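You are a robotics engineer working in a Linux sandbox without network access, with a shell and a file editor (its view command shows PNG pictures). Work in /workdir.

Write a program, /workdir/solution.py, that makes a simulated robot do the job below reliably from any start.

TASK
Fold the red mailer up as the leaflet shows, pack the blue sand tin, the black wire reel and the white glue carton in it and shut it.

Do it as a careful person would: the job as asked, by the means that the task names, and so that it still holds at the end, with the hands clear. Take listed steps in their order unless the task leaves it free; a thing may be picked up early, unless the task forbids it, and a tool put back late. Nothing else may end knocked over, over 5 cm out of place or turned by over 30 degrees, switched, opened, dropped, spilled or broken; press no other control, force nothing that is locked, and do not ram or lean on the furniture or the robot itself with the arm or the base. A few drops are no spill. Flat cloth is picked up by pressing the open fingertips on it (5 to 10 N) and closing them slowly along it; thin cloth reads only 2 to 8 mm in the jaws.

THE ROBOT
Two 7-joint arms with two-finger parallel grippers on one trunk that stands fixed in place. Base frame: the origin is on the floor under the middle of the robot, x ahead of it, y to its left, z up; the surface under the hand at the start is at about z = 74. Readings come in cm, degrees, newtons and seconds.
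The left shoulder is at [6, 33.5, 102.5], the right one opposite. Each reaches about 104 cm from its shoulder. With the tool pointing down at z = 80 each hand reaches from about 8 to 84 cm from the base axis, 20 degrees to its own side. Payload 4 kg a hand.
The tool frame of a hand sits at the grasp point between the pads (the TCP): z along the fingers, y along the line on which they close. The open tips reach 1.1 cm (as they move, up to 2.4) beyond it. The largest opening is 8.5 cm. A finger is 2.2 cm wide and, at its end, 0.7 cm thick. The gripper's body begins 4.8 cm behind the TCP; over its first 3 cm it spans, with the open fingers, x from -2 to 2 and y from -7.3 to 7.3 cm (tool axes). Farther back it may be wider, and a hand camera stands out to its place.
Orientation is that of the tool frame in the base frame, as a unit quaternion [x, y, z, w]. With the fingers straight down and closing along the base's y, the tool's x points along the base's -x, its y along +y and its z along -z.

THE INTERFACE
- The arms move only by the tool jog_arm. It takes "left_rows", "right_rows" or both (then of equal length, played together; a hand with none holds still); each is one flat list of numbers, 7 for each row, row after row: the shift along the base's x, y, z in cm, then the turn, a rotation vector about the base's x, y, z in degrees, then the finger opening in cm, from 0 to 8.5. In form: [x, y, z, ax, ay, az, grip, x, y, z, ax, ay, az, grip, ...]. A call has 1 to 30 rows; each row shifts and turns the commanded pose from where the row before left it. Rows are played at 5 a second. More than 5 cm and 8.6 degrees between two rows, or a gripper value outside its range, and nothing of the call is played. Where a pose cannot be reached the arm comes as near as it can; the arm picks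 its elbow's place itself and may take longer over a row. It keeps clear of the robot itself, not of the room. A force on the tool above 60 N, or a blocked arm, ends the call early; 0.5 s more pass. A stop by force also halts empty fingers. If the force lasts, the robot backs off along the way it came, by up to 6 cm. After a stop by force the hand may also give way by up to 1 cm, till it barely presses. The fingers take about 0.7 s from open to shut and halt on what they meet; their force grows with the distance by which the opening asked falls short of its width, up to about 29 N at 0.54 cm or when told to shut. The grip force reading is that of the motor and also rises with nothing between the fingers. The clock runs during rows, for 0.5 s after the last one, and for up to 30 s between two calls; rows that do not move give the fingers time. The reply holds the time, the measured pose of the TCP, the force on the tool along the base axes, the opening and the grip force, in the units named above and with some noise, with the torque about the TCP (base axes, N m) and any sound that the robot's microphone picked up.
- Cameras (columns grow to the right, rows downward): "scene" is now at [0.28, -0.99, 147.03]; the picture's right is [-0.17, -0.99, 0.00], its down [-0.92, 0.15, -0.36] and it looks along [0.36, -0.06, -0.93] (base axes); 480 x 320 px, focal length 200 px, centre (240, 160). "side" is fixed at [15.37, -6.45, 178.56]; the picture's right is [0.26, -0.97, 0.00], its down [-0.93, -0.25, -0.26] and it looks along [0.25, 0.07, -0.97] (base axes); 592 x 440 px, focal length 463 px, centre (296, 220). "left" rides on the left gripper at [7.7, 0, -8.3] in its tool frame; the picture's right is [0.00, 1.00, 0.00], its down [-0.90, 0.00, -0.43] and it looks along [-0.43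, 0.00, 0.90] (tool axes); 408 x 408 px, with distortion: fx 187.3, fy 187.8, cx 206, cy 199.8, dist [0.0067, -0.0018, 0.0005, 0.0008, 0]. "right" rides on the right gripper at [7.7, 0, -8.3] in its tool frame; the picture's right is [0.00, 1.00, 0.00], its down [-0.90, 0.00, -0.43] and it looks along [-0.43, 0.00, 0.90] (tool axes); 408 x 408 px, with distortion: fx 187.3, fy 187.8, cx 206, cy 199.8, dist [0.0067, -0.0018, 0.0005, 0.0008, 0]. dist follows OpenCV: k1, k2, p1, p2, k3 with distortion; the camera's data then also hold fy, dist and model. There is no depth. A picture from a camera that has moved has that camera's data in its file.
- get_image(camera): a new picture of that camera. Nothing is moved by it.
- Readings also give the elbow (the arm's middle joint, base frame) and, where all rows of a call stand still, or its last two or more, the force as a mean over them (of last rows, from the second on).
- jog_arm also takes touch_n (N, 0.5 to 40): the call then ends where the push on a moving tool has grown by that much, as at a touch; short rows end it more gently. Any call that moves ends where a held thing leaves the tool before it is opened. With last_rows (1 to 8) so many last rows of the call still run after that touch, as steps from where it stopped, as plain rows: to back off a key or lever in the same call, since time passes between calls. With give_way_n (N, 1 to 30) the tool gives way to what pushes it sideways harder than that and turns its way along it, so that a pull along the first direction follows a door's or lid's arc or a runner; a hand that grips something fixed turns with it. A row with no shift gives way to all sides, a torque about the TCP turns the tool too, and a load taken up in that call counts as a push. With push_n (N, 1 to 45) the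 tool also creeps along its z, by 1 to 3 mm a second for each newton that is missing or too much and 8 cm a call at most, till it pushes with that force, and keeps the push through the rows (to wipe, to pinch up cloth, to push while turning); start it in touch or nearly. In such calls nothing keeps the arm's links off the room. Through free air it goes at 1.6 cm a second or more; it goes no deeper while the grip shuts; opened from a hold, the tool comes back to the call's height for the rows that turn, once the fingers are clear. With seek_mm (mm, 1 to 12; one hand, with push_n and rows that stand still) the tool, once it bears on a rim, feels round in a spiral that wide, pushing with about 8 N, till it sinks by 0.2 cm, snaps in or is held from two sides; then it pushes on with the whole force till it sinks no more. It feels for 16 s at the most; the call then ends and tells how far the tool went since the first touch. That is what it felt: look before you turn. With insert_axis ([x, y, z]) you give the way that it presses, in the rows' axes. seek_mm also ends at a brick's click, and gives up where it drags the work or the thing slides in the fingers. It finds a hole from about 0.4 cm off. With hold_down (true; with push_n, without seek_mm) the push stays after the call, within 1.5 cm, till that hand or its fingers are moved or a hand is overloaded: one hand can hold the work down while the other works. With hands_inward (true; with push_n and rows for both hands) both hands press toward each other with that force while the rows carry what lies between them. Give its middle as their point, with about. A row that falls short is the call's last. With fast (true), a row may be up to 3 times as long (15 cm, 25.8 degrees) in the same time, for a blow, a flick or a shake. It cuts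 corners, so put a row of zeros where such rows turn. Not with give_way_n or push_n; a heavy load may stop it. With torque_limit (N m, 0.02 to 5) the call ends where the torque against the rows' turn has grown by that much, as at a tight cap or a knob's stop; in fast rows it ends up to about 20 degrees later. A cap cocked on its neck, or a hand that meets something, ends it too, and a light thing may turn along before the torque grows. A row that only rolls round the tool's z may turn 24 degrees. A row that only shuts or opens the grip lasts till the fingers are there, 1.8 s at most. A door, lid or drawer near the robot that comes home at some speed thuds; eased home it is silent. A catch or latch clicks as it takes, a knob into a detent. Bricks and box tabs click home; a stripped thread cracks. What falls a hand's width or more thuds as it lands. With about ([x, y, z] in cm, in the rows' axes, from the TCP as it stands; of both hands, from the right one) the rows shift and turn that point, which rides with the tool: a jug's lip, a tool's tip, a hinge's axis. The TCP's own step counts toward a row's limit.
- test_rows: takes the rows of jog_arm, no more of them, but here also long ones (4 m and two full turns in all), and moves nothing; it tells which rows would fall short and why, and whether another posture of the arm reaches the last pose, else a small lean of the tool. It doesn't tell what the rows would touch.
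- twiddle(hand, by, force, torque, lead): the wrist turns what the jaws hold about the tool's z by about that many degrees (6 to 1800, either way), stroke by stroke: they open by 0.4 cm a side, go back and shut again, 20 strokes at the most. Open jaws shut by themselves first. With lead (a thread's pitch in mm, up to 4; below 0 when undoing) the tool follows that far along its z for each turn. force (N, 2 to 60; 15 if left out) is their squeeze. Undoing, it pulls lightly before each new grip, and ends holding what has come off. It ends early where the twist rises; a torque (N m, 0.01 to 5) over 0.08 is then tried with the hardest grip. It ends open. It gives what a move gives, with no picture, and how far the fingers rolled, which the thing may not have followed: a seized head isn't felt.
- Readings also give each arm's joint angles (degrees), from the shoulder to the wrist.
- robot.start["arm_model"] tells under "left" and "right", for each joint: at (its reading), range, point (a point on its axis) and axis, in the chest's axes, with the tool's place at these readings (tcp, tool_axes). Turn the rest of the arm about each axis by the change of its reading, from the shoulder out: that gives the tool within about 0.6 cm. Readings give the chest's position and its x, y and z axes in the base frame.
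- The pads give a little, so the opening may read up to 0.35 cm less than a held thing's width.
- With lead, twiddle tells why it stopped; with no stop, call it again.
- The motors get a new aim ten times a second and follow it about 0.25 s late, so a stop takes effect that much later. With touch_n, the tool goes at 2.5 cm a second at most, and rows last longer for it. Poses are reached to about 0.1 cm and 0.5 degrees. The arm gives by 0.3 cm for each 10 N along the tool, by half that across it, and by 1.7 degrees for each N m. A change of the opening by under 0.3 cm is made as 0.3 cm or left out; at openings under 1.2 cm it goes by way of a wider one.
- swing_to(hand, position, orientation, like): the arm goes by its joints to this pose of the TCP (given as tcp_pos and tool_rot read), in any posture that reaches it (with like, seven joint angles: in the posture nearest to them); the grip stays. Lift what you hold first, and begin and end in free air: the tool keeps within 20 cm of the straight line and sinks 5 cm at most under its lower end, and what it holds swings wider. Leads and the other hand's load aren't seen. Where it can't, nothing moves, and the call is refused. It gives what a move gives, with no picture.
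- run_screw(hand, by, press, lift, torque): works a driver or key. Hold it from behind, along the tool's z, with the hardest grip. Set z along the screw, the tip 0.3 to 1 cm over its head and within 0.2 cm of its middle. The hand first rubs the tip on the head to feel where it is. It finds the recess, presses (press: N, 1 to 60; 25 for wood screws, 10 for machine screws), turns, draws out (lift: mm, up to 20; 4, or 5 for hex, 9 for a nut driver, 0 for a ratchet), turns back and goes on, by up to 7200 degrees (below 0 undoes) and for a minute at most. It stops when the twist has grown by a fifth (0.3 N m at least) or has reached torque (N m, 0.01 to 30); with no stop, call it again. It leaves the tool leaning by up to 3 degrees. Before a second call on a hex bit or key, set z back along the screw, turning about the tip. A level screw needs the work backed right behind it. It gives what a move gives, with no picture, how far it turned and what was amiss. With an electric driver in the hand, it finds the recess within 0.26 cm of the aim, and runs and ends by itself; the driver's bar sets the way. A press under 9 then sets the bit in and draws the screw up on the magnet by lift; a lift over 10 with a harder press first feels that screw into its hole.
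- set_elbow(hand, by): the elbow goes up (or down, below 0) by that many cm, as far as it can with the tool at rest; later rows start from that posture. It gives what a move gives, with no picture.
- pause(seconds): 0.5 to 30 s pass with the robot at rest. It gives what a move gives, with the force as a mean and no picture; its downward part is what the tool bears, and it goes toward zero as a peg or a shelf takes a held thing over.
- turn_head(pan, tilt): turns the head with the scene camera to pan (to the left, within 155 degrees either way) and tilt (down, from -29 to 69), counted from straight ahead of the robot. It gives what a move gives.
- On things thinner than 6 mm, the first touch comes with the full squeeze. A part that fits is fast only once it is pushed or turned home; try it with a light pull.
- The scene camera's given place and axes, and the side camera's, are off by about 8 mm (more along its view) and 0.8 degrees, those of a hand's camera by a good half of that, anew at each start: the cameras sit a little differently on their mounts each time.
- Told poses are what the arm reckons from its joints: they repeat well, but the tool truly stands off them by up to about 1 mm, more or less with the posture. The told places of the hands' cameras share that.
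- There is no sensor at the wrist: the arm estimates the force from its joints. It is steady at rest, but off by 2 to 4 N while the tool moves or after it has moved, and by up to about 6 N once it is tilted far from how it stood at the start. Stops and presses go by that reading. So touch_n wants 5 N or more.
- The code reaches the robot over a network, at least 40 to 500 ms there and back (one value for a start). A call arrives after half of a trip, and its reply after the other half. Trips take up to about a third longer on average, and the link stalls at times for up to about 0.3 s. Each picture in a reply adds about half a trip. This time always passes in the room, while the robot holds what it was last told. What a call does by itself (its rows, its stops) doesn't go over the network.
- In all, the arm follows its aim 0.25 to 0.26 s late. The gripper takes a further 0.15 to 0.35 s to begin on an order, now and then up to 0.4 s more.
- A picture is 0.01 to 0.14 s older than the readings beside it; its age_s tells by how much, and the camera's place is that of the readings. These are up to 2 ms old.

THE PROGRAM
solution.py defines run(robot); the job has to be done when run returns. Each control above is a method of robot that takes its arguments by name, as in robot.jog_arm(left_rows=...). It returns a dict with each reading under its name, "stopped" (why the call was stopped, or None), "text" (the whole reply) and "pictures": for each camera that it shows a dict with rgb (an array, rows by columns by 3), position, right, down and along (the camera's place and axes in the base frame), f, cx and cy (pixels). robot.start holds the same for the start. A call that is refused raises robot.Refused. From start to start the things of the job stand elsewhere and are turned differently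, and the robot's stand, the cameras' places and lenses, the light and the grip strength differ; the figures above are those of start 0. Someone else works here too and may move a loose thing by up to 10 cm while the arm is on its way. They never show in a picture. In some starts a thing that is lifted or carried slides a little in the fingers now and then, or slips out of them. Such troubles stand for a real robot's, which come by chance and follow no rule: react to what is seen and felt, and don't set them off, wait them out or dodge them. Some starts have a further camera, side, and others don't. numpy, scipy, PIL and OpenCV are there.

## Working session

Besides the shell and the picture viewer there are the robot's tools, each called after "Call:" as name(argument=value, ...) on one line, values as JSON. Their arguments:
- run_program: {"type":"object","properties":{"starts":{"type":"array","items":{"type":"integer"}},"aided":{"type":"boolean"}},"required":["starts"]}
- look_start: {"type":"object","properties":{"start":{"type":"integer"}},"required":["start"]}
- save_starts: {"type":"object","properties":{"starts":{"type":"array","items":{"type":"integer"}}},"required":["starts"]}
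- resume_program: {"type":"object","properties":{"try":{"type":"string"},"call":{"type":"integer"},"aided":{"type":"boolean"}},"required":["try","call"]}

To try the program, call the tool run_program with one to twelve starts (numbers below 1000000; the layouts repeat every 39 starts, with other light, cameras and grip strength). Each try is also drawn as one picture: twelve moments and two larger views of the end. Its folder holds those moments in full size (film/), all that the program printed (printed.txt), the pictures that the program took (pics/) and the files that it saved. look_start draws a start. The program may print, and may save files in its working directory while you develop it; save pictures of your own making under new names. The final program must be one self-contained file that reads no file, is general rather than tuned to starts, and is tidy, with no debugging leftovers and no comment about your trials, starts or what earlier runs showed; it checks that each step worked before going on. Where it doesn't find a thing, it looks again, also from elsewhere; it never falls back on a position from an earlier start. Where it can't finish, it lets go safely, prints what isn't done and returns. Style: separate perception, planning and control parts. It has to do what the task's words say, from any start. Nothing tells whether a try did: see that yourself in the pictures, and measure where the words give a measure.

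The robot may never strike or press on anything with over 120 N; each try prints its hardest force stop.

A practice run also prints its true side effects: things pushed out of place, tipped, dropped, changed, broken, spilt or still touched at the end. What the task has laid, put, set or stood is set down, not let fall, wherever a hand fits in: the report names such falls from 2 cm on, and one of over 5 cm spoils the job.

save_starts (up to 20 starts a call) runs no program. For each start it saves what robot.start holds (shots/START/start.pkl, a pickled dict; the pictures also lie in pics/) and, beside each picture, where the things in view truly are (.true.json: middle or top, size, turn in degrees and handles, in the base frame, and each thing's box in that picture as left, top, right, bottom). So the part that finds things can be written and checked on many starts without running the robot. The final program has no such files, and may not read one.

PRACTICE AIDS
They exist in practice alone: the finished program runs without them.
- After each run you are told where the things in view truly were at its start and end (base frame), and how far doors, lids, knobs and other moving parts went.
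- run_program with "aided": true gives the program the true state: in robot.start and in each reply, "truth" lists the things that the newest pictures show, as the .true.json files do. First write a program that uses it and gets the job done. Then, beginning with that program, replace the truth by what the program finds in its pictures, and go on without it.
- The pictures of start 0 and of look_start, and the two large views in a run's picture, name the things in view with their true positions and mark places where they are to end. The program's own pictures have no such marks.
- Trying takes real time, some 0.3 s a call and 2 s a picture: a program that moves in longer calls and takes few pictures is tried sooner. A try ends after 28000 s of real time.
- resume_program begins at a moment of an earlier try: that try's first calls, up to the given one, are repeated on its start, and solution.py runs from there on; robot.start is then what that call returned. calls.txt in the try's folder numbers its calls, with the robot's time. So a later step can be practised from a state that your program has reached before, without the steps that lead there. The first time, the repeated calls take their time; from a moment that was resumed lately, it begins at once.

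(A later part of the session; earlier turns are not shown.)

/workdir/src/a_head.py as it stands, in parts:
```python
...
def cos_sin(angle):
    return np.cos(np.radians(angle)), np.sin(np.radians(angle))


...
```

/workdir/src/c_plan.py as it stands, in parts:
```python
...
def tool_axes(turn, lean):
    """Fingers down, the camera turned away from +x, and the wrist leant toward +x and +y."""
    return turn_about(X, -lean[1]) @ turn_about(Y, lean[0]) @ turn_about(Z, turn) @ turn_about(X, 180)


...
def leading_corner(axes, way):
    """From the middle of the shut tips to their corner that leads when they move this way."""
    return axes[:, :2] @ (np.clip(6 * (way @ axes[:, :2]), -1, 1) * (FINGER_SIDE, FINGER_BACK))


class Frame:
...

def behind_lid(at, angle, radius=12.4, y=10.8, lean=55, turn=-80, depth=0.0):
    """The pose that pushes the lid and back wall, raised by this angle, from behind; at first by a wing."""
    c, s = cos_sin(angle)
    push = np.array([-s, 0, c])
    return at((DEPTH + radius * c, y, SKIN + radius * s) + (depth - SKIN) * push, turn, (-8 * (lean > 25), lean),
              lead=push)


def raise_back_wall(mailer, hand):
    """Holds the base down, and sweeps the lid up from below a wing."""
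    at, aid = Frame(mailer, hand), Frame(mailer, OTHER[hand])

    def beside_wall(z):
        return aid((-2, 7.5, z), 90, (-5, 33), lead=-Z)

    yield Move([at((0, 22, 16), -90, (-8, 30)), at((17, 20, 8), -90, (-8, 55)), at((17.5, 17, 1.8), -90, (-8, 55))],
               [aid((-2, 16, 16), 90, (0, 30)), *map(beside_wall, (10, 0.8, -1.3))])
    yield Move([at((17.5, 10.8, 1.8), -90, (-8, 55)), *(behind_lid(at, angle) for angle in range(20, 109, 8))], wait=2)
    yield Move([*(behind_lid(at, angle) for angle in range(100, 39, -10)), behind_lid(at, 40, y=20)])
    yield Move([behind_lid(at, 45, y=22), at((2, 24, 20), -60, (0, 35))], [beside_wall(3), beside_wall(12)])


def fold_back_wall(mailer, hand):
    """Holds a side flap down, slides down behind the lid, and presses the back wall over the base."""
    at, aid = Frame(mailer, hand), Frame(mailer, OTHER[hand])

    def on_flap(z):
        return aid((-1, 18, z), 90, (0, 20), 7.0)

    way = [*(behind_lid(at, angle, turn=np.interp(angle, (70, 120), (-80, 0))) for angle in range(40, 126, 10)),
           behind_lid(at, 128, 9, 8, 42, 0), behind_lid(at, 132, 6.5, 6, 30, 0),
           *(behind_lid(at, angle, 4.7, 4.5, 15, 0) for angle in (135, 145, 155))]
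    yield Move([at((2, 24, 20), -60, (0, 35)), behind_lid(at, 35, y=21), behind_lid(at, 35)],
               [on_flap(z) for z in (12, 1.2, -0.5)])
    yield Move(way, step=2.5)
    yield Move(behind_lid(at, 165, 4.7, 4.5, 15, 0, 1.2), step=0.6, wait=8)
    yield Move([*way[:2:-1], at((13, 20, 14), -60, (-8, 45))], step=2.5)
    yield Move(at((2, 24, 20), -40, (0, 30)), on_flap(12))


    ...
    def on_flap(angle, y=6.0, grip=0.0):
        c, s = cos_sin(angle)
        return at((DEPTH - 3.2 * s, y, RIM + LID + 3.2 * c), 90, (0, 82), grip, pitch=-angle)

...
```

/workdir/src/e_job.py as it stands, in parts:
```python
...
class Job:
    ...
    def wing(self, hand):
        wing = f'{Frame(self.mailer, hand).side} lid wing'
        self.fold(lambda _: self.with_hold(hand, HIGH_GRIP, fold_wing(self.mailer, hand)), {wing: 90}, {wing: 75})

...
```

```bash
cd /workdir && python3 - <<'EOF'
p=open('/workdir/src/c_plan.py').read()
a=p.index('def behind_lid('); b=p.index('def raise_back_wall(')
p=p[:a]+'''def behind_lid(at, angle, radius=12.2, y=11.2, lean=55, turn=-80, depth=0.0):
    """The pose that pushes the lid and back wall, raised by this angle, from behind; at first by a wing."""
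    c, s = cos_sin(angle)
    push, lean = np.array([-s, 0, c]), (-8 * (lean > 25), lean)
    depth -= SKIN + leading_corner(tool_axes(turn, lean), push) @ push
    return at((DEPTH + radius * c, y, SKIN + radius * s) + depth * push, turn, lean)


'''+p[b:]
p=p.replace("return aid((-1, 18, z), 90, (0, 20), 7.0)","return aid((-2.5, 14.6, z), 90, (0, 35), 3.6, lead=-Z)")
p=p.replace('''           behind_lid(at, 128, 9, 8, 42, 0), behind_lid(at, 132, 6.5, 6, 30, 0),
           *(behind_lid(at, angle, 4.7, 4.5, 15, 0) for angle in (135, 145, 155))]''','''           behind_lid(at, 128, 8.3, 7.6, 42, 0), behind_lid(at, 132, 5.8, 5.5, 30, 0),
           *(behind_lid(at, angle, 3.8, 4, 15, 0) for angle in (135, 145, 155))]''')
p=p.replace("[on_flap(z) for z in (12, 1.2, -0.5)]","[on_flap(z) for z in (12, 1.2, -1.4)]").replace("behind_lid(at, 165, 4.7, 4.5, 15, 0, 1.2)","behind_lid(at, 165, 3.7, 4, 15, 0, 1.2)")
open('/workdir/src/c_plan.py','w').write(p)
EOF
export OMP_NUM_THREADS=1; python3 loc.py 38 2 2 v | cut -c1-200 | sed -n 24,48p; for s in 1 2 3; do python3 loc.py 38 2 2 noise=0.2 seed=$s | grep "see2\|STOP\|real"|tail -3; done
```

```text
   elbow left t=105 [ 40  49 122] [-24  63   2  68 -56  79 138]
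    0 t=107 L(17.5,17.0,1.8)F(0,0,0) R(-1.7,-6.6,0.9)F(0,0,23)
   t=112 touch: left prong~left lid wing, right driver~right lid wing
    1 t=112 L(3.1,11.2,12.2)F(2,1,1) box(-0.3,0.0,2.0) bw=99 lid=6 llw=9 rlw=-3
   t=115 touch: left prong~left lid wing, left knuckle~left lid wing
    2 t=115 L(15.7,20.0,7.1)F(0,0,0) bw=48 lid=1 llw=1
    3 t=117 L(2.0,24.0,20.0)F(0,0,0) R(-1.7,-6.6,12.6)F(0,0,0)
    0 t=120 L(0.0,17.2,28.6)F(0,0,0) R(0.0,-17.2,28.6)F(0,0,0)
 see2 t=120 (48.8,12.0,2) q=1.00 bw=47
    0 t=125 L(16.3,11.2,6.2)F(0,0,0) R(-2.5,-13.7,0.9)F(0,0,25) box(0.0,0.0,0.0)
   t=130 touch: left prong~left lid wing
    1 t=130 L(2.9,4.1,3.0)F(5,1,8) box(-0.5,0.1,1.0) bw=142 lbe=-4 rbe=-4
    2 t=140 L(2.6,4.1,2.3)F(11,1,26) box(-0.8,0.1,2.0) bw=149 lbe=-13 rbe=-13 rlw=-0
   t=146 touch: left link~left lid wing, left prong~left lid wing
    3 t=146 L(13.0,20.0,14.0)F(0,0,0) box(-1.1,0.1,3.0) fw=87 bw=87 lbe=-1 rbe=-1
    4 t=148 L(2.0,24.0,20.0)F(0,0,0) R(-2.5,-13.7,12.6)F(0,0,0)
    0 t=151 L(0.6,17.2,28.6)F(0,0,0) R(-0.6,-17.2,28.6)F(0,0,0)
 see2 t=151 (47.7,12.1,5) q=1.00 bw=87 lbe=-1 rbe=-1
    0 t=155 L(16.3,11.2,6.2)F(0,0,0) R(-2.5,-13.7,0.9)F(0,0,25) box(0.0,0.0,0.0)
   t=161 touch: left prong~left lid wing
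    1 t=161 L(2.9,4.1,3.0)F(6,1,9) box(-0.2,0.0,1.0) bw=144 lbe=-6 rbe=-6
    2 t=171 L(2.3,4.0,1.7)F(5,0,18) fw=80 bw=162 lid=-14 lfe=-44 lbe=-82 rbe=-82
    3 t=176 L(13.0,20.0,14.0)F(0,0,0) box(-0.4,0.0,2.0) bw=97 lid=1 lbe=-44 rbe=-44
    4 t=178 L(2.0,24.0,20.0)F(0,0,0) R(-2.5,-13.7,12.6)F(0,0,0) rfe=-44
    0 t=181 L(1.5,17.1,28.6)F(0,0,0) R(-1.5,-17.1,28.6)F(0,0,0)
 see2 t=120 (48.9,11.8,2) q=1.00 bw=47
 see2 t=151 (47.8,11.9,6) q=1.00 bw=87 lbe=-1 rbe=-1
real 7 sim 151 fmax 31
 see2 t=151 (47.5,12.3,6) q=1.00 bw=87 lbe=-1 rbe=-1
 see2 t=181 (47.2,12.3,7) q=1.00 fw=81 bw=97 lbe=-45 rbe=-45
real 9 sim 181 fmax 31
 see2 t=120 (48.7,12.2,2) q=1.00 bw=48
 see2 t=151 (47.5,12.3,6) q=1.00 bw=87 lbe=-1 rbe=-1
real 7 sim 151 fmax 31
```

```bash
cd /workdir && sed -i 's/behind_lid(at, angle, 3.8, 4, 15, 0) for angle/behind_lid(at, angle, 4.3, 4, 15, 0) for angle/; s/behind_lid(at, 165, 3.7, 4, 15, 0, 1.2)/behind_lid(at, 165, 4.2, 4, 15, 0, 1.6)/' src/c_plan.py
export OMP_NUM_THREADS=1; (for s in 1 2 3; do python3 loc.py 38 2 2 noise=0.2 seed=$s | grep "see2\|STOP\|real"|tail -3; done) & python3 loc.py 38 2 13 | cut -c1-200 | tail -n +12; wait
```

```text
 see2 t=120 (48.9,11.8,2) q=1.00 bw=47
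 see2 t=151 (48.2,11.9,4) q=1.00 fw=82 bw=99 lid=-4 lbe=-50 rbe=-50
real 8 sim 151 fmax 33
 see2 t=120 (48.6,12.2,2) q=1.00 bw=48
 see2 t=151 (48.0,12.3,4) q=1.00 fw=82 bw=99 lid=-4 lbe=-50 rbe=-50
real 8 sim 151 fmax 33
 see2 t=120 (48.7,12.2,2) q=1.00 bw=48
 see2 t=151 (48.0,12.3,5) q=1.00 fw=82 bw=99 lid=-4 lbe=-50 rbe=-50
real 7 sim 151 fmax 33
 see2 t=151 (48.1,12.1,4) q=1.00 fw=82 bw=99 lid=-4 lbe=-50 rbe=-50
[3] fold the ears in with the right hand t=151
 see2 t=174 (49.0,12.0,180) q=1.00 fw=87 bw=87
   t=210 touch: right prong~left front ear, right knuckle~left front ear
   t=213 touch: right knuckle~left front ear
 see2 t=226 (49.0,12.3,180) q=1.00 lfe=84 lbe=84
[4] fold the ears in with the left hand t=226
   t=245 touch: left prong~right back ear, left driver~right lid wing
   t=261 touch: left prong~right front ear, left knuckle~right front ear
   t=265 touch: left knuckle~right front ear
 see2 t=277 (49.1,12.0,180) q=1.00 bw=91 rfe=84 rbe=86
[5] roll a side wall with the left hand t=277
   t=290 touch: left prong~right lid wing
   t=298 touch: left prong~right inner wall
   t=319 heard: click, click
 see2 t=336 (49.1,11.6,180) q=1.00 rfe=89 row=89 rwt=92 riw=88
[6] roll a side wall with the right hand t=336
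   elbow right t=346 [ 25 -33 140] [  2  27   2 122 -66  57  30]
   t=350 touch: right prong~left lid wing
   t=358 touch: right prong~left inner wall
   t=379 heard: click, click
 see2 t=395 (49.1,12.0,180) q=1.00 lfe=89 lbe=89 low=89 lwt=92 liw=88
[7] pack the blue sand tin t=395
 see2 t=421 (49.1,12.0,180) q=1.00 
[8] pack the black wire reel t=421
 see2 t=446 (49.1,12.0,180) q=1.00 
[9] pack the white glue carton t=446
 see2 t=471 (49.1,12.0,180) q=1.00 
[10] fold the tuck flap t=471
   elbow left t=482 [ 25  44 138] [-29  31   3  96 -39  83 -12]
   elbow left t=493 [ 42  47 119] [ -21   66    1   95  -63  101 -116]
 see2 t=507 (49.1,11.8,180) q=1.00 tf=54
[11] fold a wing with the left hand t=507
 see2 t=543 (49.1,11.4,180) q=1.00 rlw=88
[12] fold a wing with the right hand t=543
 see2 t=579 (49.1,11.8,180) q=1.00 llw=88
[13] shut the lid t=579
   elbow left t=591 [ 32  24 134] [  20   41    2   97   -2   42 -173]
   t=592 WARN: left joint7 limit
   elbow left t=593 [ 31  24 135] [ 20  40   2 100  -2  40 172]
   elbow left t=597 [ 27  26 138] [ 21  31   2  97  -2  51 162]
   elbow left t=598 [ 21  29 142] [ 17  21   3  84  -1  75 166]
   t=600 WARN: left joint7 limit
   elbow left t=600 [ 17  30 143] [  16   16    3   92    0   66 -171]
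 see2 t=605 (49.9,12.0,270) q=1.00 
   elbow left t=610 [ 26  18 136] [ 40  36   3  64  18  95 -38]
 see2 t=637 (49.9,11.8,270) q=1.00 lid=92 tf=88
real 46 sim 637 fmax 33
```

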